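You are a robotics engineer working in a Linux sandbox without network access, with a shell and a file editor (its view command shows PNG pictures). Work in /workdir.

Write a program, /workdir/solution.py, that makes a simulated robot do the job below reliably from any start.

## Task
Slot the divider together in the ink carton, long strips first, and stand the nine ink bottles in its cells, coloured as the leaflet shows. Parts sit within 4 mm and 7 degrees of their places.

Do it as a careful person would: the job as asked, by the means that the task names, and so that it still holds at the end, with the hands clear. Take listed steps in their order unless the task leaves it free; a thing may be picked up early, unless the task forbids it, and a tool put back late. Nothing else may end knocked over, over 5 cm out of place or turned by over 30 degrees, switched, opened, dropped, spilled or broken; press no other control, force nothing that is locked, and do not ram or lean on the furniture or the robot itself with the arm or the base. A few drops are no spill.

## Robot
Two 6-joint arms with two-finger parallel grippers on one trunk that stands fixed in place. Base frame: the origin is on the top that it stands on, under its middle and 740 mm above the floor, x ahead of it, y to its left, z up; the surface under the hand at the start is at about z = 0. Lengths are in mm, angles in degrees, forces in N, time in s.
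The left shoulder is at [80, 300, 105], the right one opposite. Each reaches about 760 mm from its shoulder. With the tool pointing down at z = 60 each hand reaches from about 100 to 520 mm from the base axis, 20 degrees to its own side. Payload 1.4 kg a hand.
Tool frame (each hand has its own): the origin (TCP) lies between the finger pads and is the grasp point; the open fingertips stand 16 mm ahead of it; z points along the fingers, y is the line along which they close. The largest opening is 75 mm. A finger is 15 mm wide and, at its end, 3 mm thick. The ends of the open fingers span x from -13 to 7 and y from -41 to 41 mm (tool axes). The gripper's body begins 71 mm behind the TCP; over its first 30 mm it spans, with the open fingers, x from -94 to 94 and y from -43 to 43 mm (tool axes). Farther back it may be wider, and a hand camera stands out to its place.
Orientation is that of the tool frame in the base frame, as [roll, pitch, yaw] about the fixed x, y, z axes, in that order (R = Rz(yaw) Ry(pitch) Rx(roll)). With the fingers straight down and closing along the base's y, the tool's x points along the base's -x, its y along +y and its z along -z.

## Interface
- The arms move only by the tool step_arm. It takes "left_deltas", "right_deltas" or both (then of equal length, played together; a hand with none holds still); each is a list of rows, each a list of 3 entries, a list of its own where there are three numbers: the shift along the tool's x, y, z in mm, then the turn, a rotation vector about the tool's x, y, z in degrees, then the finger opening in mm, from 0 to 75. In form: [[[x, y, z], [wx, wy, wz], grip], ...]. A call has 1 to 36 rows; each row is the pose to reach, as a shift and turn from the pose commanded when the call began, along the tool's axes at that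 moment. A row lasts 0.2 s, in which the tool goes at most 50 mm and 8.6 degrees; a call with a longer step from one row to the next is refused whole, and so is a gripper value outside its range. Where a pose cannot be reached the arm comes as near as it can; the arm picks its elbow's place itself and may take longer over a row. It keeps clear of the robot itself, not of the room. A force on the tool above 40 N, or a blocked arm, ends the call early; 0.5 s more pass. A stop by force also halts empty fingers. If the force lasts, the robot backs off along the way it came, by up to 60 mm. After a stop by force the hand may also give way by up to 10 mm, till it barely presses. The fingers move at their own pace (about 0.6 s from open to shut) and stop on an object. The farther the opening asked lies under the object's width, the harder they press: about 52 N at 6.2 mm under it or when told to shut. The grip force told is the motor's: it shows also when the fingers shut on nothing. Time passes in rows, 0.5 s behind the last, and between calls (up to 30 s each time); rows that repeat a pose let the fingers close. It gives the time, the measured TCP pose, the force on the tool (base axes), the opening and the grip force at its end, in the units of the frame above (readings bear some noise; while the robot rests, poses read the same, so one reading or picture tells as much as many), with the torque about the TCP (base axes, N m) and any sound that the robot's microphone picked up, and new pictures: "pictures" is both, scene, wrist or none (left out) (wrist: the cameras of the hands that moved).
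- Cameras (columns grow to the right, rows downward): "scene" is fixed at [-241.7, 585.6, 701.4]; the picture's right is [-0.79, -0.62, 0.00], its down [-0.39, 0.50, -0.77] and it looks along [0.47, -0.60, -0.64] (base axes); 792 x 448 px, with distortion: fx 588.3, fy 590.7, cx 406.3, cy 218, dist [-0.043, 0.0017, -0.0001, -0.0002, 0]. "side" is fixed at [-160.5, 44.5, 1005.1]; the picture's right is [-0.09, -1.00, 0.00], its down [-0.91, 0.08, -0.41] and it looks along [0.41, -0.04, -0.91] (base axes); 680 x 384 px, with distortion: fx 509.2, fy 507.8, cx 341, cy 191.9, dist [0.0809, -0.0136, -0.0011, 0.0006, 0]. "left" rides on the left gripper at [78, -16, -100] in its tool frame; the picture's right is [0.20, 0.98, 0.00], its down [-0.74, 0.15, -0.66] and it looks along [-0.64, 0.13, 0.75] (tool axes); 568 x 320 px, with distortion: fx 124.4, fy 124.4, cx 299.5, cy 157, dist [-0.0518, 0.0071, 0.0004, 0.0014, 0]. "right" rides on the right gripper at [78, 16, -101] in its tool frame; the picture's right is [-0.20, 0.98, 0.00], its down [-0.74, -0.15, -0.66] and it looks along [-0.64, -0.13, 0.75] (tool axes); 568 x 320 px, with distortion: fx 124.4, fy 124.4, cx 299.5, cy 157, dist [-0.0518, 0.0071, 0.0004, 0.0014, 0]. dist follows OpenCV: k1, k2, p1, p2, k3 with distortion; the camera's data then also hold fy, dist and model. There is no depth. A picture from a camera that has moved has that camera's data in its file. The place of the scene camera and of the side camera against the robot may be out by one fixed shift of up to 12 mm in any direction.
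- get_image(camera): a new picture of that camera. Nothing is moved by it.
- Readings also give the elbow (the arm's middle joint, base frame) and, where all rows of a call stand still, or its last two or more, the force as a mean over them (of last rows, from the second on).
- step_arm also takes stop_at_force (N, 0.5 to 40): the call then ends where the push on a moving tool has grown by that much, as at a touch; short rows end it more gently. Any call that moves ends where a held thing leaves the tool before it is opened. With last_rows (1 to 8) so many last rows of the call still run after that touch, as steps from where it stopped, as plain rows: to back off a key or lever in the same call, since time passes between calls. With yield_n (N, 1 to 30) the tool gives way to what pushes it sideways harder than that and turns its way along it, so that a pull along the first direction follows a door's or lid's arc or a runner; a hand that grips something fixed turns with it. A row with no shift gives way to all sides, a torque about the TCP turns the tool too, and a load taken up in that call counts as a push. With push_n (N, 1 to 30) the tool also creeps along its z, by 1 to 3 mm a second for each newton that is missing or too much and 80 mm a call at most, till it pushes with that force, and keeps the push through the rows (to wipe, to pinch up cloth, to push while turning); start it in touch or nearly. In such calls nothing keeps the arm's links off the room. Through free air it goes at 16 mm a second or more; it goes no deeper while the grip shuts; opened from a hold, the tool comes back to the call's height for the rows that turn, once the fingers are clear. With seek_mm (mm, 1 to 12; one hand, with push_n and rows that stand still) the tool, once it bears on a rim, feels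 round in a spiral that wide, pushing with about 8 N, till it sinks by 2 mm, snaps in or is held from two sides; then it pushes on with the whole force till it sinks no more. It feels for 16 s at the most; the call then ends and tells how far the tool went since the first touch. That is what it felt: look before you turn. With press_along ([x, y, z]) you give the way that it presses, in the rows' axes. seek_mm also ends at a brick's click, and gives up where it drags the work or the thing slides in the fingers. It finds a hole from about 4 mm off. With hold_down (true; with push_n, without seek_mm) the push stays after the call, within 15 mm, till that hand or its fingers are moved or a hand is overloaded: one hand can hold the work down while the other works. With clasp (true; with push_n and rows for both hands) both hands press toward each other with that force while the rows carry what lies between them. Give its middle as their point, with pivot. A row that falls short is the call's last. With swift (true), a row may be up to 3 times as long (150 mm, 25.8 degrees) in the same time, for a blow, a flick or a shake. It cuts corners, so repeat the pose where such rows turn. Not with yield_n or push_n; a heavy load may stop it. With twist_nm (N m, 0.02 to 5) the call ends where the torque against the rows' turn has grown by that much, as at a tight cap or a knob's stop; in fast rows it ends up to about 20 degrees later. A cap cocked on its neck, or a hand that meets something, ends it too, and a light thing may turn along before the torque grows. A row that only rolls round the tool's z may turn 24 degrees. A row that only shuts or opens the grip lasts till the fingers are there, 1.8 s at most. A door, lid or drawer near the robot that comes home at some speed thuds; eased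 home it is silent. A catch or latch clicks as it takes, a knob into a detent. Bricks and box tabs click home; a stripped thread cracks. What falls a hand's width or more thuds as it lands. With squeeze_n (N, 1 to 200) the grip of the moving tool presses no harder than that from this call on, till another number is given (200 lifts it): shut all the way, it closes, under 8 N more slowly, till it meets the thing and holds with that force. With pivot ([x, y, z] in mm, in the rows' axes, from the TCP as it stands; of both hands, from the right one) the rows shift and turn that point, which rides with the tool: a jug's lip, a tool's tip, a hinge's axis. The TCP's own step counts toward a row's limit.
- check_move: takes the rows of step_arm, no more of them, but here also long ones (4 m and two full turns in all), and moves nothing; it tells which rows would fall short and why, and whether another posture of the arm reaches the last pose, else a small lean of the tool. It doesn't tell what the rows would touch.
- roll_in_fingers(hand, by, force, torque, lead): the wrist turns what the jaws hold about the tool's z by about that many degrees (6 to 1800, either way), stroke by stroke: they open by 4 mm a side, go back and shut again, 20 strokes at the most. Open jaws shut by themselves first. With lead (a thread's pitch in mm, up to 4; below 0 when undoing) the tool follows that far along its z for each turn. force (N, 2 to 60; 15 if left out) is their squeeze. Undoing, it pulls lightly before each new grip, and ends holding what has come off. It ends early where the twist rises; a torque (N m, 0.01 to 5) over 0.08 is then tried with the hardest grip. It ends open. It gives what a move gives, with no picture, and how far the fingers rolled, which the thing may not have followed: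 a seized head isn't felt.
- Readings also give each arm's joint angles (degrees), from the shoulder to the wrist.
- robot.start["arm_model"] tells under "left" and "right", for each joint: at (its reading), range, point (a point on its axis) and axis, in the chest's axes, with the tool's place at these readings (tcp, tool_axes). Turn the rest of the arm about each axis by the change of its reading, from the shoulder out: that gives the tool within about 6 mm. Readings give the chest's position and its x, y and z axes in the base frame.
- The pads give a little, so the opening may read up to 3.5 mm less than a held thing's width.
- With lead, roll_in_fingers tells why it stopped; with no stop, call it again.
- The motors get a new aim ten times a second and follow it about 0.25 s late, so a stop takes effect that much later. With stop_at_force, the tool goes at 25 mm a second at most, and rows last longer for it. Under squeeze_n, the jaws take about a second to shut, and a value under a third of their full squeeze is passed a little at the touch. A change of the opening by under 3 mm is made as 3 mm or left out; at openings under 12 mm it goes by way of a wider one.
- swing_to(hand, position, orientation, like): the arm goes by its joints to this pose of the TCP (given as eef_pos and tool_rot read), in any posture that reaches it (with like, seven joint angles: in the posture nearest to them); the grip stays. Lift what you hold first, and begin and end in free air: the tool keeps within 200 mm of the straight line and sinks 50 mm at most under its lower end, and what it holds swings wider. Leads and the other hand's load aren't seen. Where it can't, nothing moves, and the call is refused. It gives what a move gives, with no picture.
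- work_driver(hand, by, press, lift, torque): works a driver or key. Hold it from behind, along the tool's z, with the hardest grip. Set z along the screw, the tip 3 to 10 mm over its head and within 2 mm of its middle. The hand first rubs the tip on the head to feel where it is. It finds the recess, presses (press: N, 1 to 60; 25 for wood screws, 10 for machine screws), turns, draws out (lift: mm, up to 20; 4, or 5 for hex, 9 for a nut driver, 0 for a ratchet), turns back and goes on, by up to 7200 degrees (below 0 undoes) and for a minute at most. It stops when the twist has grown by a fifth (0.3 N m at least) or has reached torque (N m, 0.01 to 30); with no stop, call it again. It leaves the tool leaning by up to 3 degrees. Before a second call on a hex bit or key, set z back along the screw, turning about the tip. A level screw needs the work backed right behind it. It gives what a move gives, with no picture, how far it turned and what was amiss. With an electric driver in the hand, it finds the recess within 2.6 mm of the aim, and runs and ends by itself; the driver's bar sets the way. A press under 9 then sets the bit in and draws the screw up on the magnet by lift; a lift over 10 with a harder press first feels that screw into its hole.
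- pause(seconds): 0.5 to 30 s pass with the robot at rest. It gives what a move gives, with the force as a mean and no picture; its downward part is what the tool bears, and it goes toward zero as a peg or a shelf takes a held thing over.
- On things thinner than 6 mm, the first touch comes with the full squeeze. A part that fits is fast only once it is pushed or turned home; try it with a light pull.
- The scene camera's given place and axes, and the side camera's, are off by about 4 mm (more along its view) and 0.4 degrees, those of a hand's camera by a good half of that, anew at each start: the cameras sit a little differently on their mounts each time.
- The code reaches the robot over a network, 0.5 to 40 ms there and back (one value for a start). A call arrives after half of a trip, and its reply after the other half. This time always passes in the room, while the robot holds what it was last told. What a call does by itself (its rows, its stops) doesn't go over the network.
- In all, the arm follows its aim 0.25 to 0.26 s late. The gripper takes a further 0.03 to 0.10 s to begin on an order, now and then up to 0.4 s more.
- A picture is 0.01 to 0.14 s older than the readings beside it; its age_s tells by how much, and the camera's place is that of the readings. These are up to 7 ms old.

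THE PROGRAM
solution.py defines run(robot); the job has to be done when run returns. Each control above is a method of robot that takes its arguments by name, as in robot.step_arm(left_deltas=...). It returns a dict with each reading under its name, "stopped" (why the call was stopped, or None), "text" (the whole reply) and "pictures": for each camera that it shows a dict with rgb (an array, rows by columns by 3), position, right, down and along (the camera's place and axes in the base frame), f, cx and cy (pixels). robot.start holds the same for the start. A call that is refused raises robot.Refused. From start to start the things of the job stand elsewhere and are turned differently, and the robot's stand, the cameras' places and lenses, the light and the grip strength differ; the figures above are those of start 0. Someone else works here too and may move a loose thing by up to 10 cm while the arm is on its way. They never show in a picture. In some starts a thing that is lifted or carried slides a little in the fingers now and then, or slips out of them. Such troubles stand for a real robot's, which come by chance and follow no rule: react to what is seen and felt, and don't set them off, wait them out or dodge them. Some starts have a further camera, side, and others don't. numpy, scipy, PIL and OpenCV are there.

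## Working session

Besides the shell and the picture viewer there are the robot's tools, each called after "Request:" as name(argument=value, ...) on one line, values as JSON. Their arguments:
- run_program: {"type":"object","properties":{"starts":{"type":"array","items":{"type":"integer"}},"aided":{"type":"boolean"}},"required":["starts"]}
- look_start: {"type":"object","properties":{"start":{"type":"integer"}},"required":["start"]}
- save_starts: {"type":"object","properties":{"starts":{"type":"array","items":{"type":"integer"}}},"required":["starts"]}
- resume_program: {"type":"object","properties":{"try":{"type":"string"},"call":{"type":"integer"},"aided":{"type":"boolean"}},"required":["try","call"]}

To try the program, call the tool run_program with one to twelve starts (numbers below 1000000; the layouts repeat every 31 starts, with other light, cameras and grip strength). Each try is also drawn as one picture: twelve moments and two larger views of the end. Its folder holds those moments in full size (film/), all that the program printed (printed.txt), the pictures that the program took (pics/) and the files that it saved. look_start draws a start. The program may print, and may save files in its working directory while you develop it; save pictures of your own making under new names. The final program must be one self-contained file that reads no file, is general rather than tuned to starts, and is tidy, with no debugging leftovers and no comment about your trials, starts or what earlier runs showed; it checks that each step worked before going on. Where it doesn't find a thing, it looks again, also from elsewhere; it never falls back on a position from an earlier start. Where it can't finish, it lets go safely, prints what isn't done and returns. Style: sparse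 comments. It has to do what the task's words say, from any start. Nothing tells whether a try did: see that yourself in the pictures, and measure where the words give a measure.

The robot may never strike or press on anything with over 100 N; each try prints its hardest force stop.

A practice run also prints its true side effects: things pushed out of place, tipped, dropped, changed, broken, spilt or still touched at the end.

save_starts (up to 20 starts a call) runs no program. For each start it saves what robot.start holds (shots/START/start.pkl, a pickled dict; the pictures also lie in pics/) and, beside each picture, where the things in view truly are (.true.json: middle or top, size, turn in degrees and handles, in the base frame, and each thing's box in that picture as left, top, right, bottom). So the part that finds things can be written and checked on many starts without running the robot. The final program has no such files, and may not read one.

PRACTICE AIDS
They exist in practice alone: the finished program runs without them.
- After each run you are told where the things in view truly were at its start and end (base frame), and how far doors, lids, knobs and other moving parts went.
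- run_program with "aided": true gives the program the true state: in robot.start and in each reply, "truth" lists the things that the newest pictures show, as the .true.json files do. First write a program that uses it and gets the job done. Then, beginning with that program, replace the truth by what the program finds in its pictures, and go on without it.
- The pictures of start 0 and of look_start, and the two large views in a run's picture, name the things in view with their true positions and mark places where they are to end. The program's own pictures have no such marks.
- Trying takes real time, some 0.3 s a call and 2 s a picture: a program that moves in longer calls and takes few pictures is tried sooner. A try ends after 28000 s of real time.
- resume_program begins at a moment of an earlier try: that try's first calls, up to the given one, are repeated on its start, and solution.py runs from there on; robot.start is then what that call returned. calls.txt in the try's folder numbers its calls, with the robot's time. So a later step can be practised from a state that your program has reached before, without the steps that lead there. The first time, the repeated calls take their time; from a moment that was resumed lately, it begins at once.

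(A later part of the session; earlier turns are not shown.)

```bash
cd /workdir/dev; cat src/03_vision.py
```

```text
# ---------------------------------------------------------------- vision

# Hues as log(R/G) and log(B/G).
HUES = {"table": (-0.38, -0.10), "card": (0.14, -0.26), "pale": (-0.03, 0.0), "line": (-0.5, 0.6),
        "red": (1.2, 0.0), "green": (-0.95, -0.47), "blue": (-0.62, 0.68), "yellow": (0.14, -1.4)}
LUMA = np.array([0.299, 0.587, 0.114])
CHROMA = np.array([[1.0, -0.2], [-1.0, -0.2], [0.0, 0.4]])
Fit = namedtuple("Fit", "frame information support count")


class View:
    """One picture with its lens, its given place and how well each pixel matches each hue."""

    def __init__(self, picture):
        self.rgb = np.asarray(picture["rgb"], np.float32)
        self.focal = np.array([picture["f"], picture.get("fy", picture["f"])])
        self.centre = np.array([picture["cx"], picture["cy"]]) - 0.5
        self.dist = np.asarray(picture.get("dist", np.zeros(5)), float)
        self.frame = np.eye(4)
        axes = np.array([picture["right"], picture["down"], picture["along"]]).T
        self.frame[:3, :3], self.frame[:3, 3] = Rotation.from_matrix(axes).as_matrix(), picture["position"]
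        self.in_front = []
        self._maps = {}
        logs = np.log(cv2.GaussianBlur(self.rgb, (0, 0), 0.8) + 4)
        chroma = logs[..., [0, 2]] - logs[..., [1]]
        table = np.linalg.norm(chroma - HUES["table"], axis=-1) < 0.17
        self.cast, self.level = np.zeros(2), np.median(logs)
        if table.mean() > 0.03:
            self.cast, self.level = np.median(chroma[table], 0) - HUES["table"], np.median(logs[table])
        self.chroma, self.light = (chroma - self.cast).astype(np.float32), logs.mean(-1)

    def match(self, hue):
        if hue not in self._maps:
            self._maps[hue] = np.clip(self._match(hue), 0, 1).astype(np.float32)
        return self._maps[hue]

    def _match(self, hue):
        a, b = self.chroma[..., 0], self.chroma[..., 1]
        if hue.startswith("not "):
            return 1 - self.match(hue[4:])
        if hue == "line":
            return (b - a + 0.3) / 0.4
        if hue == "paper":
            return self.match("pale") * np.clip((self.light - self.level) / 0.35, 0, 1)
        if hue == "print":
            return 1 - self.match("paper") - self.match("table")
        if hue == "ink":
            return np.max([self.match(ink) for ink in INKS], 0)
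        aim = np.array(HUES[hue])
        if hue in INKS:
            base = np.array(HUES["table" if hue == "green" else "card" if hue == "yellow" else "pale"])
            way = aim - base
            along = ((a - base[0]) * way[0] + (b - base[1]) * way[1]) / (way @ way)
            across = abs((a - base[0]) * way[1] - (b - base[1]) * way[0]) / (way @ way)
            return np.clip((along - 0.25) / 0.3, 0, 1) * np.clip(2 - across / np.maximum(0.28 * along, 0.01), 0, 1)
        if hue == "card":
            a, b = a - np.clip(a - aim[0], 0, 0.15), b - np.clip(b - aim[1], -0.25, 0)
        return 1.7 - np.hypot(a - aim[0], b - aim[1]) / 0.13

    def project(self, points):
        """Pixels of points given in the camera's frame; far off for those that it cannot see."""
        depth = points[..., 2]
        x, y = points[..., 0] / np.maximum(depth, 1e-3), points[..., 1] / np.maximum(depth, 1e-3)
        k1, k2, p1, p2, k3 = self.dist
        limit = 1.5 * np.sum((np.array(self.rgb.shape[1::-1]) * 0.6 / self.focal) ** 2)
        r = np.minimum(x * x + y * y, limit)
        gain = 1 + r * (k1 + r * (k2 + r * k3))
        pixels = np.stack([x * gain + 2 * p1 * x * y + p2 * (r + 2 * x * x),
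                           y * gain + p1 * (r + 2 * y * y) + 2 * p2 * x * y], -1) * self.focal + self.centre
        return np.where((r < limit)[..., None], pixels, -1e4)

    def inside(self, pixels, margin=0):
        height, width = self.rgb.shape[:2]
        return ((pixels >= margin) & (pixels <= np.array([width, height]) - 1 - margin)).all(-1)

    def read(self, image, pixels):
        flat = pixels.reshape(-1, 2).astype(np.float32)
        padded = np.zeros((-(-len(flat) // 1024) * 1024 + 1024, 2), np.float32)
        padded[:len(flat)] = flat
        out = cv2.remap(image, padded.reshape(-1, 1024, 2), None, cv2.INTER_LINEAR)
        return out.reshape((-1,) + image.shape[2:])[:len(flat)].reshape(pixels.shape[:-1] + image.shape[2:])

    def visible(self, points):
        """Whether points in the camera's frame are in the picture and clear of known things in front."""
        return self.inside(self.project(points), 1) & (cast(np.zeros(3), points, self.in_front)[0] > 1)


def swatches(model, eye, fineness=18):
    """Points on and just round a model as the eye sees it, grouped by the hue that they should show."""
    anchors = model.edges(eye).points
    middle = (anchors.min(0) + anchors.max(0)) / 2
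    radius = np.linalg.norm(anchors - middle, axis=1).max() * 1.15 + 10
    forward = unit(middle - eye)
    across = unit(np.cross(forward, [0.6, 0.8, 0.0] if abs(forward[2]) > 0.9 else EZ))
    steps = grid(*[np.linspace(-radius, radius, 2 * fineness)] * 2)
    rays = middle - eye + steps[:, :1] * across + steps[:, 1:] * np.cross(forward, across)
    length, which, _ = cast(eye, rays, model.solids)
    halo = cast(eye, rays, placed(model.solids, np.eye(4), 10.0))[0]
    rim = (which < 0) & np.isfinite(halo)
    groups = {"not " + model.solids[0].hue: eye + rays[rim] * halo[rim, None]}
    hues = np.array([s.hue for s in model.solids] + [""])[which]
    for hue in sorted(set(hues) - {""}):
        groups[hue] = eye + rays[hues == hue] * length[hues == hue, None]
    stripes = anchors[model.edges(eye).kinds == STRIPE]
    stripes = stripes[cast(eye, stripes - eye, model.solids)[0] > 0.995]
    if len(stripes) > 20:
        groups["line"] = stripes[::2]
    return groups


def scores(view, groups, frame, shifts):
    """Mean match of the groups for each shift along the table; hidden points count as unsure."""
    to_camera = inverse(view.frame)
    moves = (np.c_[shifts, np.zeros(len(shifts))] @ to_camera[:3, :3].T).astype(np.float32)
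    total, weight = np.zeros(len(shifts)), 0.0
    for hue, points in groups.items():
        points = apply(to_camera @ frame, points).astype(np.float32)
        share = 0.4 if hue in ("line", "pale") else 1.0
        clear = cast(np.zeros(3), points, view.in_front)[0] > 1
        pixels = view.project(points[clear] + moves[:, None])
        inside = view.inside(pixels)
        unsure = 0.3 * (len(points) - inside.sum(1)) + 1e-3
        matched = (view.read(view.match(hue), pixels) * inside).sum(1)
        total += share * (matched + 0.4 * unsure) / (inside.sum(1) + unsure)
        weight += share
    return total / weight


def search(view, sample, guess, reach, swing, step):
    """The best x, y and yaw for a thing on the table near a guess; sample(eye) gives its swatches."""
    (x, y, yaw), best, turn = guess, 0.0, 10 * DEG
    for _ in range(3):
        count = np.ceil(np.broadcast_to(reach, 2) / step)
        shifts = grid(*[np.arange(-n, n + 1) * step for n in count])
        options = []
        for angle in yaw + np.arange(-round(swing / turn), round(swing / turn) + 1) * turn:
            trial = on_table(x, y, angle)
            score = scores(view, sample(apply(inverse(trial), view.frame[:3, 3])), trial, shifts)
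            options.append((score.max(), angle, *(shifts[score.argmax()] + [x, y])))
        best, yaw, x, y = max(options)
        reach, step, swing, turn = step * 1.2, step / 2.5, min(swing, turn * 0.8), turn / 2.5
    return np.array([x, y, yaw]), best


def blobs(view, hue, z, size, least, most):
    """Places over the table, at height z, where a hue fills a patch of the given size."""
    xs, ys = np.arange(-120, 740, 5.0), np.arange(-860, 620, 5.0)
    points = np.c_[grid(xs, ys), np.full(len(xs) * len(ys), z)]
    plan = view.read(view.match(hue), view.project(apply(inverse(view.frame), points))).reshape(len(xs), len(ys))
    plan = cv2.GaussianBlur(plan, (0, 0), size / 15)
    peaks = np.flatnonzero((plan == maximum_filter(plan, int(size / 5) + 3)) & (plan > least))
    return points[peaks[np.argsort(-plan.flat[peaks])[:most]], :2]


Marks = namedtuple("Marks", "points pixels normals strides kinds hues scales")


def sort_edges(view, model, frame):
    """The model's edge points that show, each with its kind and its normal in the picture.

    An outline parts its owner's hue from another one, and its normal points away from the owner.
    """
    eye = inverse(frame)[:3, 3]
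    points, tangents, spans, kinds, owners = model.edges(eye)
    seen = apply(frame, points)
    pixels = view.project(seen)
    sideways = unit(np.cross(points - eye, tangents))
    along = view.project(apply(frame, points + tangents)) - pixels
    normals = unit(along)[:, ::-1] * [-1, 1]
    scale = np.sum((view.project(apply(frame, points + sideways)) - pixels) * normals, -1)
    scale = np.where(abs(scale) < 1e-3, 1e-3, scale)
    probes = points[:, None] + (sideways / scale[:, None])[:, None] * np.array([-2.2, -0.5, 0.5, 2.2])[:, None]
    which = cast(eye, probes - eye, model.solids)[1]
    names = np.array([s.hue for s in model.solids] + [""])
    hues, own = names[owners], names[which] == names[owners][:, None]
    outline = (own[:, 1] != own[:, 2]) & (own[:, 0] == own[:, 1]) & (own[:, 2] == own[:, 3])
    keep = np.choose(kinds, [outline, own.all(1), np.linalg.norm(along, axis=1) > 0.45,
                             (which == owners[:, None]).all(1)])
    keep &= (cast(eye, points - eye, model.solids)[0] > 0.992) & view.visible(seen) & view.inside(pixels, 3)
    normals = np.where(((kinds == BRINK) | own[:, 2])[:, None], -normals, normals)
    strides = unit(along) * np.clip(np.linalg.norm(along, axis=1) * spans, 1.0, 11.0)[:, None]
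    return Marks(*[a[keep] for a in (points, pixels, normals, strides, kinds, hues, abs(scale))])


def find_edges(view, marks, reach):
    """How far along its normal each edge truly lies, in pixels, and the weight of that finding."""
    steps = np.arange(-reach - 5, reach + 5.01, 0.5)
    ramp = np.linspace(-1, 1, 15)
    trend = np.linalg.qr(np.vander(ramp, 3))[0]
    places = (marks.pixels[:, None, None] + steps[:, None, None] * marks.normals[:, None, None]
              + ramp[:, None] * marks.strides[:, None, None])
    patch = view.read(view.rgb, places) / np.exp(view.level)
    response, gate = np.zeros((len(places), len(steps))), np.ones((len(places), len(steps)))

    def smoothed(values, sigma, shift=0.0):
        kernel = np.exp(-0.5 * ((steps[:, None] + shift - steps) / sigma) ** 2)
        return np.einsum("ts,ns...->nt...", kernel / kernel.sum(1, keepdims=True), values)

    # The cameras blur colour more than brightness, so each edge is placed by one of the two alone.
    light, tint = patch @ LUMA, patch.mean(2) @ CHROMA
    darkening = -np.gradient(smoothed(light.mean(2), 0.5), 0.5, axis=1)
    way = unit(smoothed(tint, 1.0, 3.0) - smoothed(tint, 1.0, -3.0))
    change = np.sum(np.gradient(smoothed(tint, 1.0), 0.5, axis=1) * way, -1)
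    for hue in set(marks.hues):
        rows = np.flatnonzero((marks.hues == hue) & (marks.kinds <= BRINK))
        if not len(rows):
            continue
        match = view.read(view.match(hue), places[rows]).mean(2) if hue else np.ones((len(rows), len(steps)))
        inner, outer = smoothed(match, 0.7, -2.5), smoothed(match, 0.7, 2.5)
        outline = marks.kinds[rows, None] == OUTLINE
        response[rows] = np.where(outline & (hue != "pale"), change[rows] / 0.04, darkening[rows] / 0.09)
        gate[rows] = np.clip(np.where(outline, inner - outer, smoothed(match, 0.7, 1.0)) * 2.5, 0, 1)
    rows = marks.kinds == STRIPE
    blue = patch[rows].mean(2) @ [-1, 0, 1]
    response[rows] = (smoothed(blue, 0.7) - np.maximum(smoothed(blue, 0.7, -3), smoothed(blue, 0.7, 3)) * (reach > 3)
                      - smoothed(blue, 3.0) * (reach <= 3)) / 0.2
    for row in np.flatnonzero(marks.kinds == FLUTES):
        shades = np.log(light[row] + 0.25)
        ripple = (shades - shades @ trend @ trend.T).var(1)
        energy = np.sqrt(smoothed(ripple[None], max(marks.scales[row] * 1.2, 0.8))[0])
        response[row] = (energy - np.percentile(energy, 25)) / 0.07
    window = np.exp(-0.5 * (steps / (1.5 * reach)) ** 2) * (abs(steps) <= reach)
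    peak, rows = (response * gate * window).argmax(1).clip(3, len(steps) - 4), np.arange(len(places))
    strength = (response * gate)[rows, peak]
    peak += np.stack([response[rows, peak + k] for k in range(-2, 3)]).argmax(0) - 2
    left, top, right = (response[rows, peak + k] for k in (-1, 0, 1))
    offsets = steps[peak] + 0.25 * np.clip((left - right) / np.minimum(left + right - 2 * top, -1e-6), -2, 2)
    found = (strength > 0.22) & (top >= np.maximum(left, right)) & (abs(offsets) < reach)
    return offsets, np.clip(strength, 0, 1) ** 2 * found * np.array([1.0, 1.0, 0.5, 2.0])[marks.kinds]


def fit(view, model, guess, spread, start=None, reaches=(7, 5, 3, 2, 1.5, 1.5)):
    """Refines a thing's frame, as the camera has it, by the edges in the picture.

    spread is the covariance of the guess, in the thing's axes.
    """
    prior, frame = np.linalg.inv(spread), guess if start is None else start
    information, support, count = np.zeros((6, 6)), 0.0, 0
    probe = np.diag([0.1] * 3 + [0.001] * 3)
    for reach in reaches:
        marks = sort_edges(view, model, frame)
        if len(marks.points) < 8:
            return Fit(frame, np.zeros((6, 6)), 0.0, 0)
        offsets, weights = find_edges(view, marks, reach)
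        slopes = np.stack([np.sum((view.project(apply(nudged(frame, d), marks.points)) - marks.pixels)
                                  * marks.normals, -1) / d.sum() for d in probe], -1)
        step, away = np.zeros(6), between(guess, frame)
        for tolerance in np.array([3, 2, 1.5, 1, 1, 1]) * max(reach / 4, 0.5):
            trust = weights / (1 + ((offsets - slopes @ step) / tolerance) ** 2) ** 2 / max(reach / 3, 0.5) ** 2
            information = slopes.T @ (slopes * trust[:, None])
            step = np.linalg.solve(information + prior, slopes.T @ (trust * offsets) - prior @ away)
        frame = nudged(frame, step)
        good = (weights > 0) & (abs(offsets - slopes @ step) < 0.8)
        support, count = np.average(good, weights=np.array([1.0, 0.001, 0.3, 1.0])[marks.kinds]), int(good.sum())
    return Fit(frame, information, support, count)


def shades(view, points):
    """Brightness along rows of points in the camera's frame, less its slow changes."""
    light = np.log(view.read(view.rgb @ LUMA.astype(np.float32), view.project(points.astype(np.float32))) + 4)
    return light - gaussian_filter1d(light, 4.0)


def top_edge(length, across):
    along = np.arange(1.0, length - 1, 0.8) - length / 2
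    return grid(across, along, [STRIP_HEIGHT / 2])[:, [1, 0, 2]].reshape(len(across), -1, 3)


def zigzag(view, length, frame):
    """How clearly a strip's fluted top edge shows within a few mm of the frame."""
    points = top_edge(length, np.arange(-4.5, 4.6, 0.5))
    seen = apply(frame, points)
    pixels = view.project(seen[9])
    clear = view.visible(seen[9] * 0.99) & (np.linalg.norm(np.gradient(pixels, axis=0), axis=1) > 0.36)
    if clear.sum() < 30:
        return 0.0
    light = shades(view, seen)
    ripple = (light[4:] - light[:-4]) * clear
    wave = ripple * np.exp(2j * np.pi * points[0, :, 0] / FLUTE_PITCH)
    tuned = 2 * abs(gaussian_filter1d(wave, 10.0)) ** 2 / gaussian_filter1d(clear + 1e-6, 10.0)
    return (tuned[:, clear].sum(1) / (gaussian_filter1d(ripple ** 2, 10.0)[:, clear] + 0.002).sum(1)).max()


class Flutes:
    """The pattern on a held strip's top edge; it tells how the strip has slid between the fingers."""

    def __init__(self, view, kind, frame):
        points = top_edge(kind.span, [-1.3, 0, 1.3])
        self.points = points[:, view.visible(apply(frame, points[1]))]
        self.pattern = shades(view, apply(frame, self.points))

    def patterns(self, view, frames, clear):
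        seen = np.einsum("nij,rkj->nrki", frames[:, :3, :3], self.points) + frames[:, None, None, :3, 3]
        return unit((shades(view, seen) * clear).reshape(len(frames), -1))

    def find(self, view, frame, pinch):
        """The strip's frame near a guess, turning about the pinch point, and how well the pattern matches there."""
        clear = view.visible(apply(frame, self.points[1]))
        pattern, best = unit((self.pattern * clear).ravel()), np.zeros(3)
        # A short stretch of the pattern matches in many places, so it takes more to be believed.
        doubt = max(0.02, 1.2 / max(clear.sum(), 1))
        for step, counts in [(1.0, (7, 8, 16)), (0.25, (4, 4, 4))]:
            moves = best + grid(*[np.arange(-n, n + 1) for n in counts]) * step * [1.0, 1.5, 1.5]
            frames = np.tile(np.eye(4), (len(moves), 1, 1))
            frames[:, :3, :3] = Rotation.from_rotvec(moves[:, 2:] * DEG * EY).as_matrix()
            frames[:, :3, 3] = pinch + moves[:, :1] * EX + moves[:, 1:2] * EZ - frames[:, :3, :3] @ pinch
            frames = frame @ frames
            batches = np.array_split(frames, len(frames) // 300 + 1)
            match = np.concatenate([self.patterns(view, batch, clear) @ pattern for batch in batches])
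            k = (match - doubt * np.sqrt(np.linalg.norm(moves, axis=1))).argmax()
            best = moves[k]
        return frames[k], match[k]


class Outline:
    """A held bottle's outline; it tells how the bottle has slid between the fingers."""

    def __init__(self, view, kind, frame):
        self.model = kind.model
        spread = np.diag(limits((2, 1, 2), (0.7, 0.7, 0.01)) ** 2)
        found = fit(view, self.model, frame, spread, reaches=(3, 2, 1.5, 1.5))
        # The outline tells the distance poorly, so that is partly kept as it was before the grasp.
        before, after = (apply(each, BOTTLE_HEIGHT / 2 * EZ) for each in (frame, found.frame))
        self.offset = pose(0.6 * unit(before) * (unit(before) @ (before - after)) * (found.support > 0.55))

    def find(self, view, frame, pinch):
        pivot = np.r_[np.cross(pinch, EY), EY] * 3 * DEG
        spread = np.diag(limits((0.5, 0.4, 2.5), (0.3, 0.1, 0.01)) ** 2) + np.outer(pivot, pivot)
        found = fit(view, self.model, inverse(self.offset) @ frame, spread)
        return self.offset @ found.frame, found.support * (found.count >= 12)


def on_sheet(right, up):
    """Points of the leaflet; its origin is the middle of its lower edge, and x points behind it."""
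    right, up = grid(np.atleast_1d(right), np.atleast_1d(up)).T
    return np.c_[up * np.sin(SHEET_LEAN), -right, up * np.cos(SHEET_LEAN)]


def leaflet_swatches(eye):
    rows = np.arange(20, 250, 32)
    return {"paper": np.vstack([on_sheet(np.arange(-200, 201, 25), [5, 13]), on_sheet([-204, 205], rows),
                                on_sheet([-100, 0, 101], rows[:6])]),
            "print": np.vstack([on_sheet([-160, -145, -55, -40, 45, 60], [55, 75, 170, 190]),
                                on_sheet([140, 155], [165, 185])]),
            "ink": CHART,
            "table": on_sheet(np.arange(-200, 201, 25), 0) - 8 * EX}


def read_chart(view, frame):
    """The inks of the leaflet's view from above, row by row from the top left, and how clear they are."""
    shifts = on_sheet(*[np.arange(-16, 17, 2)] * 2)
    points = CHART[:, None] + on_sheet([-4, 0, 4], [-4, 0, 4])
    pixels = view.project(apply(inverse(view.frame) @ frame, shifts[:, None, None] + points))
    matches = np.stack([view.read(view.match(ink), pixels).mean(-1) for ink in INKS], -1)
    ranked = np.sort(matches, -1)
    margins = ranked[..., -1] - ranked[..., -2]
    best = (margins.mean(1) + margins.min(1)).argmax()
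    return tuple(INKS[k] for k in matches[best].argmax(1)), margins[best].min()


CHART = np.vstack([on_sheet(150 + 29.5 * np.array([-1, 0, 1]), 70 + 26.5 * row) for row in (1, 0, -1)])
```

```bash
cd /workdir/dev; cat src/04_arm.py src/05_plan.py
```

```text
# ---------------------------------------------------------------- arms

# How far a joint trails its aim: a fixed part, and a part for each mm of the hand's lever.
FRICTION = np.array([0.36, 0.2, 0.85, 0.75, 0.8, 0.8]) * DEG
LOAD_FRICTION = np.array([0, 0.0026, 0, 0.003, 0, 0]) * DEG
SLACK = np.array([0.15, 0.03, 0.03, 0.05, 0.1, 0.13]) * DEG
SCATTER, LEAST_STEP = 0.2 * DEG, 0.25 * DEG
CARRY = np.radians([0.0, -25, 110, 75, 90, 0])
JOINT_SETS = np.array(list(itertools.product((0, 1), repeat=6))[1:])


class Arm:
    """One arm: its kinematics, and moves that allow for the friction and play in its joints.

    A posture holds the true angles: the readings less the play, plus the estimated errors in value.
    """

    def __init__(self, robot, name):
        self.robot, self.name = robot, name
        model, chest = robot.start["arm_model"][name], np.array(robot.start["chest position"]) * EZ
        self.real = np.linalg.norm(model["axis"], axis=1) > 0.5
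        self.zero, self.limits = (np.radians(model[key])[self.real] for key in ("at", "range"))
        self.points = np.array(model["point"])[self.real] + chest
        self.axes = unit(np.array(model["axis"])[self.real])
        self.tcp = pose(np.array(model["tcp"]) + chest, rotvec(np.array(model["tool_axes"]).T))
        self.mount = inverse(self.tcp) @ View(robot.start["pictures"][name]).frame
        self.value, self.play, self.joints = np.zeros(6), np.zeros(6), self.zero
        self.lag = np.c_[np.zeros(6), np.ones(6)]
        self.lag_spread = np.tile(np.diag([0.2 * DEG, 0.15]) ** 2, (6, 1, 1))
        self.grip = self.opening = 75.0
        self.aim, self.aim_known = self.zero, False

    @property
    def posture(self):
        return self.joints - self.play + self.value

    @property
    def frame(self):
        return self.tool(self.posture)

    def camera(self, change=0.0):
        return self.tool(self.posture + change) @ self.mount

    def links(self, joints):
        """How each link has moved from the model's posture, for any number of postures."""
        angles = (np.asarray(joints) - self.zero)[..., None, None]
        cross = np.cross(np.eye(3), self.axes[:, None])
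        moves = np.zeros(angles.shape[:-2] + (4, 4))
        moves[..., :3, :3] = np.eye(3) + np.sin(angles) * cross + (1 - np.cos(angles)) * (cross @ cross)
        moves[..., :3, 3] = self.points - (moves[..., :3, :3] @ self.points[..., None])[..., 0]
        moves[..., 3, 3] = 1
        for k in range(1, 6):
            moves[..., k, :, :] = moves[..., k - 1, :, :] @ moves[..., k, :, :]
        return moves

    def tool(self, joints):
        return self.links(joints)[..., 5, :, :] @ self.tcp

    def pivots(self, links):
        return (links[..., :3, :3] @ self.points[..., None])[..., 0] + links[..., :3, 3]

    def slopes(self, links):
        """The TCP's shift and the tool's turn, in base axes, for a turn of each joint."""
        axes = (links[..., :3, :3] @ self.axes[..., None])[..., 0]
        levers = (links[..., 5:, :, :] @ self.tcp)[..., :3, 3] - self.pivots(links)
        return np.concatenate([np.cross(axes, levers), axes], -1).swapaxes(-1, -2)

    def solve(self, goals):
        """Postures for tool frames, and how far each is from a joint's stop (below 0 if out of reach)."""
        shape, goals = np.shape(goals)[:-2], np.reshape(goals, (-1, 4, 4))
        joints = np.tile(np.radians([0.0, 10, 100, 60, 90, 0]), (len(goals), 1))
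        away = goals[:, :2, 3] - 45 * goals[:, :2, 0] - 165 * goals[:, :2, 2] - self.points[0, :2]
        joints[:, 0] = np.arctan2(away[:, 1], away[:, 0]) * self.axes[0, 2]
        for _ in range(12):
            links = self.links(joints)
            tool = links[:, 5] @ self.tcp
            error = np.c_[goals[:, :3, 3] - tool[:, :3, 3], rotvec(goals[:, :3, :3] @ tool[:, :3, :3].swapaxes(1, 2))]
            miss = (abs(error) * [1, 1, 1, 200, 200, 200]).max(1)
            if miss.max() < 0.01:
                break
            step = np.linalg.solve(self.slopes(links) + 1e-9 * np.eye(6), error[..., None])[..., 0]
            step /= np.maximum(abs(step[:, :5]).max(1, keepdims=True) / 0.5, 1)
            joints = np.clip(joints + step, *(self.limits + [-0.2, 0.2]).T)
        return joints.reshape(shape + (6,)), np.where(miss < 0.1, self.room(joints), -1.0).reshape(shape)

    def room(self, postures):
        """The least angle left to a stop, to a stretched elbow or to a straight wrist."""
        low = np.maximum(self.limits[:, 0], np.radians([-180, -180, 22, -180, 30, -180]))
        high = np.minimum(self.limits[:, 1], np.radians([180, 180, 165, 180, 150, 180]))
        return np.minimum(postures - self.value - low, high - postures + self.value).min(-1)

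    def note(self, reply):
        joints = np.radians(reply[self.name + "_joint angles"])[self.real]
        miss = reply[self.name + "_eef_pos"] - self.tool(joints)[:3, 3]
        joints += np.linalg.pinv(self.slopes(self.links(joints))[:3]) @ miss
        self.play = np.clip(self.play + joints - self.joints, -SLACK, SLACK)
        self.joints, self.opening = joints, reply[self.name + "_grip_width"]

    def restate_aim(self):
        """Rows count from the commanded pose, which is known again only after a swing."""
        frame = self.tool(self.joints)
        angles = Rotation.from_matrix(frame[:3, :3]).as_euler("xyz", degrees=True)
        like = np.zeros(len(self.real))
        like[self.real] = np.degrees(self.joints)
        self.aim, self.aim_known = self.joints, True
        with contextlib.suppress(self.robot.Refused):
            self.note(self.robot.swing_to(hand=self.name, position=frame[:3, 3].tolist(),
                                          orientation=angles.tolist(), like=like.tolist()))
        self.lag[:, 0] = 0

    def send(self, aims, **options):
        aims = np.vstack([self.aim, np.clip(aims, *(self.limits + [0.003, -0.003]).T)])
        strides = [between(*self.tool(pair)) / limits(44, 7.5) for pair in zip(aims, aims[1:])]
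        counts = [int(np.linalg.norm(stride.reshape(2, 3), axis=1).max()) + 1 for stride in strides]
        aims = np.vstack([np.linspace(a, b, n + 1)[1:] for a, b, n in zip(aims, aims[1:], counts)])
        for first in range(0, len(aims), 22):
            batch = aims[first:first + 22]
            steps = [between(self.tool(self.aim), frame) for frame in self.tool(batch)]
            rows = [[step[:3].tolist(), np.degrees(step[3:]).tolist(), float(self.grip)] for step in steps]
            reply = self.robot.step_arm(**{self.name + "_deltas": rows}, pictures="none", **options)
            self.aim = batch[-1]
            self.note(reply)
            if reply["stopped"]:
                self.aim, self.aim_known = self.joints, False
                raise Failed(reply["stopped"])
            if abs(self.aim - self.joints).max() > 5 * DEG:
                self.aim_known = False
                raise Failed("the %s arm is held back" % self.name)

    def follow(self, path, pace, learn=False):
        """Goes through the postures at no more than pace mm a row, leading each joint by its lag."""
        path = np.vstack([self.posture, path])
        dense = np.vstack([np.linspace(a, b, 12, endpoint=False) for a, b in zip(path, path[1:])] + [path[-1:]])
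        frames = self.tool(dense)
        steps = np.array([between(a, b) for a, b in zip(frames, frames[1:])])
        turn = np.clip(pace / 2, 1, 6) * DEG
        rows = np.maximum(np.linalg.norm(steps[:, :3], axis=1) / pace, np.linalg.norm(steps[:, 3:], axis=1) / turn)
        rows = np.r_[0, np.cumsum(rows + 1e-9)]
        speeds = np.ones(int(np.ceil(rows[-1])))
        if len(speeds) > 2:
            speeds = np.r_[0.4, speeds, 0.4]
        at = np.cumsum(speeds) / speeds.sum() * rows[-1]
        sag, gain = self.lag.T
        resting = (self.aim + self.joints + sag) / 2
        aims, way, last = [], np.zeros(6), path[0]
        for goal in np.stack([np.interp(at, rows, angles) for angles in dense.T], -1):
            friction = FRICTION + LOAD_FRICTION * abs(self.slopes(self.links(goal))[2])
            moved = abs(goal - last) > 0.1 * DEG
            way, last = np.where(moved, np.sign(goal - last), way), np.where(moved, goal, last)
            aims.append(np.where(way, goal - self.value + sag + way * (gain * friction + SLACK), resting))
        self.send(np.array(aims))
        self.lag_spread[:, 0, 0] += (0.04 * DEG) ** 2 + min(0.02 * abs(path[-1] - path[0])[:4].max(), 0.2 * DEG) ** 2
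        self.log = (path[0], path[-1], way, moved, len(aims), learn) #DEV
        if learn:
            self.learn_lag(way * moved * friction)

    def learn_lag(self, friction):
        for k in np.flatnonzero(friction):
            share, spread = np.array([1.0, friction[k]]), self.lag_spread[k]
            gain = spread @ share / (share @ spread @ share + SCATTER ** 2)
            self.lag[k] += gain * np.clip(self.aim[k] - self.joints[k] - share @ self.lag[k], -3 * SCATTER, 3 * SCATTER)
            self.lag_spread[k] = spread - np.outer(gain, share @ spread)

    def steer(self, goal, carried, tolerance, tries=8, learn=True):
        """Brings a frame that rides with the tool to the goal, moving only the joints that are worth it."""
        def error(change):
            return between(goal, self.tool(self.posture + change) @ carried) / tolerance

        for _ in range(tries):
            miss = error(0.0)
            if abs(miss).max() < 1:
                break
            slopes = np.stack([error(d) - miss for d in np.eye(6) * 1e-3], -1) * 1e3 * JOINT_SETS[:, None]
            steps = -np.linalg.pinv(slopes) @ miss
            steps = np.sign(steps) * np.maximum(abs(steps), LEAST_STEP) * JOINT_SETS
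            left = (miss + (slopes @ steps[..., None])[..., 0]) ** 2
            blur = ((slopes * SCATTER) ** 2).sum(-1)
            self.follow([self.posture + steps[(left + left ** 2 + blur).sum(1).argmin()]], 6.0, learn)
        return abs(error(0.0)).max()

    def set_grip(self, opening, **options):
        """Takes any push out of the arm first, so that it does not spring as the fingers move."""
        self.send(np.array([self.joints + self.lag[:, 0]] * 2))
        self.grip = opening
        self.send(np.array([self.aim] * 2), **options)

# ---------------------------------------------------------------- planning

# How the top of a lift may give way toward the arm: the angle, and the height that it pivots about.
LEANS = [(0, 0), (5 * DEG, 0), (12 * DEG, 0), (25 * DEG, 0), (20 * DEG, 170)]


def hand_spheres(arm, opening):
    """The hand as spheres (x, y, z, radius) in the tool frame."""
    rows = [(x, side * (opening + thick) / 2, z, thick / 2) for side in (-1, 1) for z, thick, xs in [
        (14, 4, (5, -3)), (6, 4, (5, -4, -11)), (-3, 5, (4, -7, -18)), (-13, 7, (4, -11, -26)),
        (-25, 12, (1, -19, -38)), (-38, 17, (-1, -25, -50)), (-52, 24, (-5, -30, -55, -78))] for x in xs]
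    rows += [(x, y, -77, 15) for x in (-81, -56, -31, -7) for y in (-29, 0, 29)]
    rows += [(-45, 0, -110, 35), (-45, 0, -160, 48), (15, 0, -100, 22), (52, 0, -105, 22)]
    return np.array(rows + [(91, 19 * np.sign(arm.mount[1, 3]), -115, 24)], float)


def body(arm, postures, spheres):
    """Centres and radii of the spheres that ride with the tool, then of the forearm's and the upper arm's."""
    links = arm.links(postures)
    tool, pivots = links[..., 5, :, :] @ arm.tcp, arm.pivots(links)
    hand = spheres[:, :3] @ tool[..., :3, :3].swapaxes(-1, -2) + tool[..., None, :3, 3]
    limbs = [np.linspace(pivots[..., k, :], pivots[..., k - 1, :], count, endpoint=False, axis=-2)
             for k, count in [(4, 2), (3, 5), (2, 7)]]
    return np.concatenate([hand] + limbs, -2), np.r_[spheres[:, 3], np.full(14, 45.0)]


def gap_to(solids, centres, radii):
    """The least gap between a set of spheres and the solids."""
    low, high = centres.reshape(-1, 3).min(0), centres.reshape(-1, 3).max(0)
    corners, gap = grid(*zip(low, high)), np.full(centres.shape[:-2], 60.0)
    for solid in solids:
        normals, offsets = solid.planes[:, :3].T, solid.planes[:, 3]
        if (corners @ normals + offsets).min(0).max() < 80:
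            gap = np.minimum(gap, ((centres @ normals + offsets).max(-1) - radii).min(-1))
    return gap


def clearance(arm, postures, spheres, solids):
    """The least gap to the solids, to the arm's own upper part and to its foot, for each posture."""
    centres, radii = body(arm, postures, spheres)
    hand, upper = centres[..., :len(spheres), None, :], centres[..., None, -7:, :]
    foot = arm.points[0] * [1, 1, 0] + np.outer([20, 60, 100], EZ)
    own = np.minimum(np.linalg.norm(hand - upper, axis=-1).min(-1) - 42,
                     np.linalg.norm(hand - foot, axis=-1).min(-1) - 72)
    return np.minimum((own - spheres[:, 3]).min(-1), gap_to(solids, centres, radii))


def grasp(point, tilt):
    """A thing's frame in the tool's, if the fingers meet that point of it, swung toward its x by tilt."""
    return inverse(pose(point, (0, np.pi - tilt, 0)) @ pose((-1, 0, -8)))


def column(arm, frame, heights, lean):
    """A thing's frames as it is lifted straight up; above the third height it leans toward the arm."""
    outward = unit((frame[:3, 3] - arm.points[0]) * [1, 1, 0])
    pivot, frames = frame[:3, 3] + lean[1] * EZ, []
    for height in heights:
        angle = lean[0] * max(height - heights[2], 0) / (heights[-1] - heights[2])
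        frames.append(pose(pivot + height * EZ, np.cross(outward, EZ) * angle) @ pose(-pivot) @ frame)
    return np.array(frames)


def rate(arm, frames, carried, opening, load, solids):
    """The cost of each run of frames, infinite where the arm cannot hold a thing so.

    The first three frames of a run are close work and need more room; the load must be clear in the rest.
    """
    postures, room = arm.solve(frames @ inverse(carried))
    room = np.minimum(room[:, :3].min(1) - 1.5 * DEG, room.min(1))
    costs, usable = np.full(len(frames), np.inf), np.flatnonzero(room > 1 * DEG)
    if len(usable):
        gaps = clearance(arm, postures[usable], hand_spheres(arm, opening), solids).min(1)
        upper = frames[usable, 3:]
        if upper.size:
            centres = load[:, :3] @ upper[..., :3, :3].swapaxes(-1, -2) + upper[..., None, :3, 3]
            gaps = np.minimum(gaps, gap_to(solids, centres, load[:, 3]).min(1) + 3)
        strain = abs(postures[usable, 0, 4:] - CARRY[4:]) @ [1.0, 0.25] + 3 * np.exp(-room[usable] / (3 * DEG))
        costs[usable] = np.where(gaps > -1.5, strain + 5 * np.exp(-gaps / 4) + 2 * np.maximum(1 - gaps, 0), np.inf)
    return costs


def best_columns(arm, seats, heights, *hold):
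    """For each of a thing's frames, the cheapest way to lift it from there, and that cost."""
    frames = np.array([[column(arm, seat, heights, lean) for lean in LEANS] for seat in seats])
    costs = rate(arm, frames.reshape(-1, len(heights), 4, 4), *hold).reshape(len(seats), -1)
    costs += [1.5 * angle + height / 300 for angle, height in LEANS]
    stretch = max(np.linalg.norm((seats[0][:3, 3] - arm.points[0])[:2]) - 400, 0) / 200
    return frames[np.arange(len(seats)), costs.argmin(1)], costs.min(1) + stretch


def route(arm, goal, spheres, solids):
    """Postures that lead to the goal, drawing in and up on the way as far as is needed."""
    def drawn(posture, share):
        return posture + share * (CARRY - posture) * [0, 1, 1, 1, 1, 0]

    start, options = arm.posture, []
    for first, second, late in itertools.product((0, 0.3, 0.6, 1), (0, 0.3, 0.6, 1), (0, 1)):
        path = np.array([start, drawn(start, first), drawn(goal, second), goal])
        if late:
            path[1:3, 5] = 0
        dense = np.concatenate([np.linspace(a, b, n) for a, b, n in zip(path, path[1:], (8, 20, 8))])
        gaps = clearance(arm, dense, spheres, solids)
        length = abs(np.diff(path, axis=0)).max(1).sum()
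        options.append((np.mean(np.exp(-np.maximum(gaps, -30) / 10)) + 0.02 * length, gaps.min(), gaps[0], path[1:]))
    _, least, first, path = min(options, key=lambda option: option[0])
    if least < min(first, 2.0) - 0.5:
        raise Failed("no clear way for the %s arm" % arm.name)
    return path
```

```bash
cd /workdir/dev; cat src/06_scene.py
```

```text
# ---------------------------------------------------------------- what stands where

BOTTLES = {ink: BottleModel(ink) for ink in INKS}
BOTTLE_BULK = [hull(np.vstack([ring(21.5, 0, 8), ring(21.5, 50, 8), ring(15.2, 61, 8)])),
               hull(np.vstack([ring(15.2, 0, 8), ring(15.2, BOTTLE_HEIGHT, 8)]))]
POLE = [hull(np.vstack([ring(55, 0, 8), ring(55, 85, 8)])), hull(np.vstack([ring(38, 0, 8), ring(32, 900, 8)]))]
# How a bottle may come to rest on or against the carton and the stand: its middle's height, and its slope in degrees.
ATTITUDES = {"carton": [(66, 0), (63, 27), (63, -27), (63, 55), (57, -50), (44, 90), (44, -90), (87, 90),
                        (40, 40), (40, -40)],
             "stand": [(42, 0), (61, 90), (30, 22), (30, -22)]}
LEAFLET_BULK = [hull(np.vstack([on_sheet([-215, 215], [0, 300]), on_sheet([-215, 215], 0) + 140 * EX]))]


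class Thing:
    """Something that stands on the table; value holds its x, y and yaw.

    doubt is how far off these may be when it is first seen, and jitter how far they may creep between looks.
    """

    doubt, jitter = np.array([60, 60, 15 * DEG]), np.array([1, 1, 0.5 * DEG])

    def __init__(self, name, model, value):
        self.name, self.model, self.value, self.contents = name, model, np.array(value, float), []
        self.votes, self.score, self.lost = 0, 0.0, False

    @property
    def frame(self):
        return self.frame_at(self.value)

    @property
    def round(self):
        return self.name in INKS

    def frame_at(self, value):
        return on_table(*value)

    def bulk(self):
        return placed(BOTTLE_BULK if self.name in INKS else self.model.solids + self.contents, self.frame)

    def seek(self, view, reach, swing, step=6.0):
        """The value near its own that the picture suits best, and how well."""
        attitude = self.frame_at(np.r_[0, 0, 0, self.value[3:]])

        def sample(eye):
            groups = swatches(self.model, apply(inverse(attitude), eye))
            return {hue: apply(attitude, points) for hue, points in groups.items()}

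        place, score = search(view, sample, self.value[:3], reach, 0 if self.round else swing, step)
        return np.r_[place, self.value[3:]], score


class Fallen(Thing):
    """A bottle that has fallen; value holds its middle's x and y, its cap's heading, its height and its slope."""

    round, jitter = False, np.array([1.5, 1.5, DEG, 0.2, 0.2 * DEG])

    def __init__(self, ink, place, heading=0.0, height=BOTTLE_RADIUS, slope=0.0):
        super().__init__(ink, BOTTLES[ink], [*place, heading, height, slope])
        self.doubt = np.r_[Thing.doubt, (0.5, 0.5 * DEG) if height == BOTTLE_RADIUS else (10, 12 * DEG)]

    def frame_at(self, value):
        x, y, heading, height, slope = value
        return on_table(x, y, heading) @ pose(height * EZ, (np.pi / 2 - slope) * EY) @ pose(-BOTTLE_HEIGHT / 2 * EZ)


def standing(ink, place):
    return Thing(ink, BOTTLES[ink], [*place, 0])


class FixedCamera:
    """value holds the shift and turn of its true place from the given one."""

    def __init__(self, name, picture):
        self.name, self.given, self.value = name, View(picture).frame, np.zeros(6)


def nearest(things, place, reach):
    distances = {thing: np.linalg.norm(thing.value[:2] - place) for thing in things}
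    return min((thing for thing in things if distances[thing] < reach), key=distances.get, default=None)


def arm_bulk(arm, posture):
    centres, radii = body(arm, posture, hand_spheres(arm, arm.opening))
    points = centres[:, None] + radii[:, None, None] * grid(*[(-0.75, 0.75)] * 3)
    return [hull(points[part].reshape(-1, 3)) for part in (np.s_[:-14], np.s_[-14:-11], np.s_[-12:-6], np.s_[-7:])]


class Scene:
    """One Kalman filter over the things' places, the arms' joint errors and the fixed cameras' errors."""

    def __init__(self, robot):
        self.robot, self.rows, self.spread = robot, {}, np.zeros((0, 0))
        self.arms = [Arm(robot, name) for name in ("left", "right")]
        self.cameras = [FixedCamera(name, picture) for name, picture in robot.start["pictures"].items()
                        if name not in ("left", "right")]
        for arm in self.arms:
            self.add(arm, np.radians([1.5, 2, 2, 2, 2, 1.5]))
        for camera in self.cameras:
            self.add(camera, [7.0] * 3 + [0.4 * DEG] * 3)
        self.pictured = {arm: arm.joints for arm in self.arms}
        self.mounts = {arm: [] for arm in self.arms}
        self.things, self.carton, self.stand, self.views, self.upset = [], None, None, [], False
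        self.leaflet, self.leaflet_score, self.charts = None, 0.0, Counter()

    @property
    def bottles(self):
        return [thing for thing in self.things if thing.name in INKS]

    @property
    def chart_known(self):
        return max(self.charts.values(), default=0) > 1

    def add(self, member, sigmas):
        self.rows[member] = len(self.spread) + np.arange(len(sigmas))
        self.spread = np.pad(self.spread, (0, len(sigmas)))
        self.loosen(member, sigmas)

    def loosen(self, member, sigmas):
        self.spread[self.rows[member], self.rows[member]] += np.square(sigmas)

    def look(self, eye):
        reply = self.robot.get_image(camera=eye.name)
        view = View(reply["pictures"][eye.name])
        view.eye, view.hand = eye, []
        view.room = POLE + [solid for arm in self.arms if arm is not eye for solid in arm_bulk(arm, arm.posture)]
        if eye in self.arms:
            eye.opening = reply.get(eye.name + "_grip_width", eye.opening)
            self.reply = reply #DEV
            if eye.opening > 70:
                self.find_fingers(view, eye)
            links = eye.posture - eye.value
            view.place = lambda value: eye.tool(links + value) @ eye.mount
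            view.hand = placed(hand_solids(eye.opening), inverse(eye.mount), 2.0)
            view.joints = eye.joints
        else:
            view.place = functools.partial(nudged, eye.given)
        self.prepare(view)
        return view

    def find_fingers(self, view, arm):
        """Sets the camera's place on the hand by where it sees the open fingers."""
        spread = np.diag([3.0] * 3 + [0.001] * 3) ** 2
        found = fit(view, finger_model(75.0), inverse(arm.mount), spread, reaches=(4, 3, 2, 1.5))
        if found.support > 0.55:
            self.mounts[arm].append(inverse(found.frame)[:3, 3])
            arm.mount[:3, 3] = np.median(self.mounts[arm], 0)

    def prepare(self, view, *subjects):
        """Brings the view's place up to date, and lists what may hide the subjects in it."""
        view.frame = view.place(view.eye.value)
        solids = view.room + [solid for thing in self.things for solid in
                              (placed(thing.contents, thing.frame, 1.5) if thing in subjects else thing.bulk())]
        if self.leaflet is not None:
            solids += placed(LEAFLET_BULK, self.leaflet)
        view.in_front = view.hand + placed(solids, inverse(view.frame))

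    def fit_thing(self, view, thing, start, spread):
        """The fit, how unlikely it is, and the filter's change and new spread with it."""
        def relative(change):
            return inverse(view.place(view.eye.value + change[:6])) @ thing.frame_at(thing.value + change[6:])

        rows = np.r_[self.rows[view.eye], self.rows[thing]]
        guess = relative(np.zeros(len(rows)))
        slopes = np.stack([between(guess, relative(d)) for d in np.eye(len(rows)) * 1e-4], -1) * 1e4
        pixel = np.linalg.norm(guess[:3, 3]) / view.focal[0]
        noise = pixel * np.repeat([0.2, (0.7 if thing.name in INKS else 0.15) * DEG], 3)
        expected = slopes @ spread[np.ix_(rows, rows)] @ slopes.T + np.diag(noise ** 2)
        found = fit(view, thing.model, guess, expected, inverse(view.frame) @ thing.frame_at(start))
        prior, away = np.linalg.inv(expected), between(guess, found.frame)
        gain = spread[:, rows] @ slopes.T @ prior
        gained = expected - np.linalg.inv(prior + found.information)
        return found, away @ prior @ away, gain @ away, spread - gain @ gained @ gain.T

    def observe(self, view, thing, start, least):
        """Fits the thing's model to the picture and takes the result in; False if it does not fit."""
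        if view.eye in self.arms and view.joints is not self.pictured[view.eye]:
            # The links flex by a share of the joints' travel.
            self.loosen(view.eye, np.hypot(0.05 * DEG, 0.012 * (view.joints - self.pictured[view.eye])))
            self.pictured[view.eye] = view.joints
        self.prepare(view, thing)
        moved = self.spread.copy()
        moved[self.rows[thing], self.rows[thing]] += thing.doubt ** 2
        for spread in (self.spread, moved):
            found, surprise, change, spread = self.fit_thing(view, thing, start, spread)
            self.last = found, surprise #DEV
            if found.support >= least and found.count >= 12 and surprise < 30:
                self.spread, thing.lost = spread, False
                for member, rows in self.rows.items():
                    member.value = member.value + change[rows]
                self.prepare(view)
                return True
        return False

    def enter(self, view, thing, least):
        """Takes a newly seen thing in, if its model fits."""
        self.add(thing, thing.doubt)
        if not self.observe(view, thing, thing.value, least):
            del self.rows[thing]
            return False
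        self.things.append(thing)
        return True

    def forget(self, thing):
        self.things = [other for other in self.things if other is not thing]

    def discover(self, views, name, model, swing, least):
        """Takes the carton or the stand in from the view that shows it best."""
        options = []
        for view in views:
            self.prepare(view)
            for place in blobs(view, "card", 30, 110, 0.3, 3):
                pixel = np.linalg.norm(view.frame[:3, 3] - [*place, 0]) / view.focal[0]
                if pixel < 4.5 and not nearest([thing for thing in (self.carton, self.stand) if thing], place, 100):
                    thing = Thing(name, model, [*place, 0])
                    thing.value, score = thing.seek(view, 45, swing, 9.0)
                    options.append((score - 0.03 * pixel, view, thing))
        for score, view, thing in sorted(options, key=lambda option: -option[0]):
            if score > 0.56 and self.enter(view, thing, least):
                return thing
        return None

    def locate(self, view, thing, reaches):
        """Looks for a known thing in ever wider rounds about its place, and takes it in if it is there."""
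        for reach in reaches:
            self.prepare(view, thing)
            start, score = thing.seek(view, reach, reach / 3 * DEG) if reach else (thing.value, 1.0)
            # Fewer edges will do where a wide search by hue comes back to the same place.
            stays = reach > 100 and score > 0.7 and np.linalg.norm((start - thing.value)[:2]) < 15
            least = (0.55 if thing.name in INKS else 0.62) - 0.17 * stays
            if score > 0.5 and self.observe(view, thing, start, least):
                return True
        return False

    def spot_leaflet(self, view):
        view.frame, view.in_front = view.place(view.eye.value), []
        place, score = search(view, leaflet_swatches, (480, -80, 0), (170, 480), 10 * DEG, 8.0)
        chart, margin = read_chart(view, on_table(*place))
        margin *= max(Counter(chart).values()) < 7
        if score + 0.15 * margin > max(self.leaflet_score, 0.75):
            self.leaflet, self.leaflet_score = on_table(*place), score + 0.15 * margin
        if score > 0.6 and margin > 0.1:
            self.charts[chart] += margin

    def fallen(self, view, ink, place):
        """The fallen bottle that best explains a patch of ink which shows over this place, if any does."""
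        def merit(option):
            spread = np.diag(limits(8, (10, 10, 0.01)) ** 2)
            found = fit(view, option.model, inverse(view.frame) @ option.frame, spread)
            return option.score + 0.25 * found.support + 0.03 * (option.value[3] == BOTTLE_RADIUS)

        eye, options = view.frame[:3, 3], []
        attitudes = [(thing, *each) for thing in (self.carton, self.stand) if self.over(thing, place, 35)
                     for each in ATTITUDES[thing.name]]
        for thing, height, slope in attitudes + [(None, BOTTLE_RADIUS, 0)]:
            option = Fallen(ink, place + (place - eye[:2]) * (60 - height) / (eye[2] - 60), 0.0, height, slope * DEG)
            option.value, option.score = option.seek(view, 36, np.pi * (abs(slope) < 90))
            middle, leaning = option.value[:2], abs(slope) % 90 and height <= 40
            possible = self.over(thing, middle, 30 if leaning else 8) if thing else True
            possible &= height > 40 or not self.over(self.carton, middle, 0)
            axis = apply(inverse(view.frame) @ option.frame, np.outer([8, 24, 40, 56, 72], EZ))
            if possible and option.score > (0.74 if height > 40 else 0.8) and self.seated(view, ink, axis).mean() < 0.7:
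                options.append(option)
        self.last_options = [(o, merit(o)) for o in options] #DEV
        return max(options, key=merit, default=None)

    def seated(self, view, ink, points):
        """Whether the lines of sight to points in the camera's frame meet bottles of this ink in their cells."""
        solids = [solid for thing in self.things for solid in placed(thing.contents, thing.frame, 2.0)
                  if solid.hue == ink]
        return cast(np.zeros(3), points, placed(solids, inverse(view.frame)))[1] >= 0

    def spot_bottles(self, view):
        """Finds the bottles in view, and drops those that are plainly no longer there."""
        seen = [bottle for bottle in self.bottles if not bottle.round and self.locate(view, bottle, (0,))]
        for ink in INKS:
            self.prepare(view)
            for place in blobs(view, ink, 60, 30, 0.4, 10):
                known = [bottle for bottle in self.bottles if bottle.name == ink]
                self.prepare(view, nearest([bottle for bottle in known if bottle not in seen], place, 80))
                point = apply(inverse(view.frame), [(*place, 60)])
                if view.visible(point * 0.9 if self.upset else point).all() and not self.seated(view, ink, point).any():
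                    seen.append(self.spot_bottle(view, ink, place, known, seen))
        for bottle in sorted(self.bottles, key=lambda bottle: bottle.score):
            bottle.votes = min(bottle.votes + 1, 2) if bottle in seen else bottle.votes - 2 * self.absent(view, bottle)
            twins = [other for other in self.bottles if other is not bottle and other.name == bottle.name]
            if bottle.votes <= 0 or nearest(twins, bottle.value[:2], 25):
                self.forget(bottle)

    def spot_bottle(self, view, ink, place, known, seen):
        found, hidden_by = standing(ink, place), view.in_front
        if not self.over(self.carton, place, 0):
            found.value, found.score = found.seek(view, 36, 0)
        bottle = nearest(known, found.value[:2], 38)
        if bottle and bottle.round and bottle not in seen and found.score > (0.7 if self.upset else 0.55):
            if self.observe(view, bottle, found.value, 0.5):
                bottle.score = max(bottle.score, found.score)
                return bottle
        sharp = np.linalg.norm(view.frame[:3, 3] - [*place, 60]) < 3.2 * view.focal[0]
        if self.upset and sharp and found.score < 0.88:
            view.in_front = hidden_by
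            other = self.fallen(view, ink, place)
            if other and other.score > found.score + 0.03:
                found, bottle = other, nearest(known, other.value[:2], 38)
        if bottle in seen and bottle or found.score <= max(0.66, bottle.score if bottle else 0):
            return None
        things = self.things
        self.forget(bottle)
        if self.enter(view, found, 0.55):
            return found
        self.things = things
        return None

    @staticmethod
    def over(thing, place, margin):
        half = (CARTON if thing and thing.name == "carton" else STAND)[:2] / 2
        return bool(thing) and (abs(apply(inverse(thing.frame), [*place, 0])[:2]) < half + margin).all()

    def absent(self, view, bottle):
        """Whether the view shows the bottle's place well, and none of its ink there."""
        self.prepare(view, bottle)
        points = apply(inverse(view.frame) @ bottle.frame, np.vstack([ring(8, z, 4) for z in (50, 62, 74)]))
        clear = view.visible(points).all() and np.linalg.norm(points[0]) < 3.5 * view.focal[0]
        return clear and view.read(view.match(bottle.name), view.project(points)).mean() < 0.15

    def digest(self, views):
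        self.views += views
        if not self.chart_known:
            for view in views:
                self.spot_leaflet(view)
        self.carton = self.carton or self.discover(views, "carton", carton_model(), 90 * DEG, 0.8)
        self.stand = self.stand or self.discover(views, "stand", stand_model(range(4)), 180 * DEG, 0.6)
        for view in views:
            for thing in filter(None, (self.carton, self.stand)):
                self.locate(view, thing, (120 if thing.lost else 60,))
            self.spot_bottles(view)

    def spots(self, arm):
        """Places in the arm's reach where the last survey showed bare table, the roomiest first."""
        xs, ys = np.arange(-40, 640, 10.0), np.arange(-800, 600, 10.0)
        places, votes = grid(xs, ys), 0.0
        for view in self.views:
            self.prepare(view)
            points = apply(inverse(view.frame), np.c_[places, np.zeros(len(places))])
            votes += view.visible(points) * (view.read(view.match("table"), view.project(points)) - 0.4)
        room = 10 * distance_transform_edt(np.pad((votes > 0).reshape(len(xs), len(ys)), 1))[1:-1, 1:-1].ravel()
        awkward = abs(np.linalg.norm(places - arm.points[0, :2], axis=1) - 340)
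        remote, chosen = np.linalg.norm(places - self.carton.value[:2], axis=1), []
        for k in np.argsort(0.3 * awkward + 0.1 * remote - np.minimum(room, 90)):
            if room[k] > 45 and awkward[k] < 150 and all(np.linalg.norm(places[k] - other) > 70 for other in chosen):
                chosen.append(places[k])
        self.last_room = room.reshape(len(xs), len(ys)) #DEV
        return chosen[:10]
```

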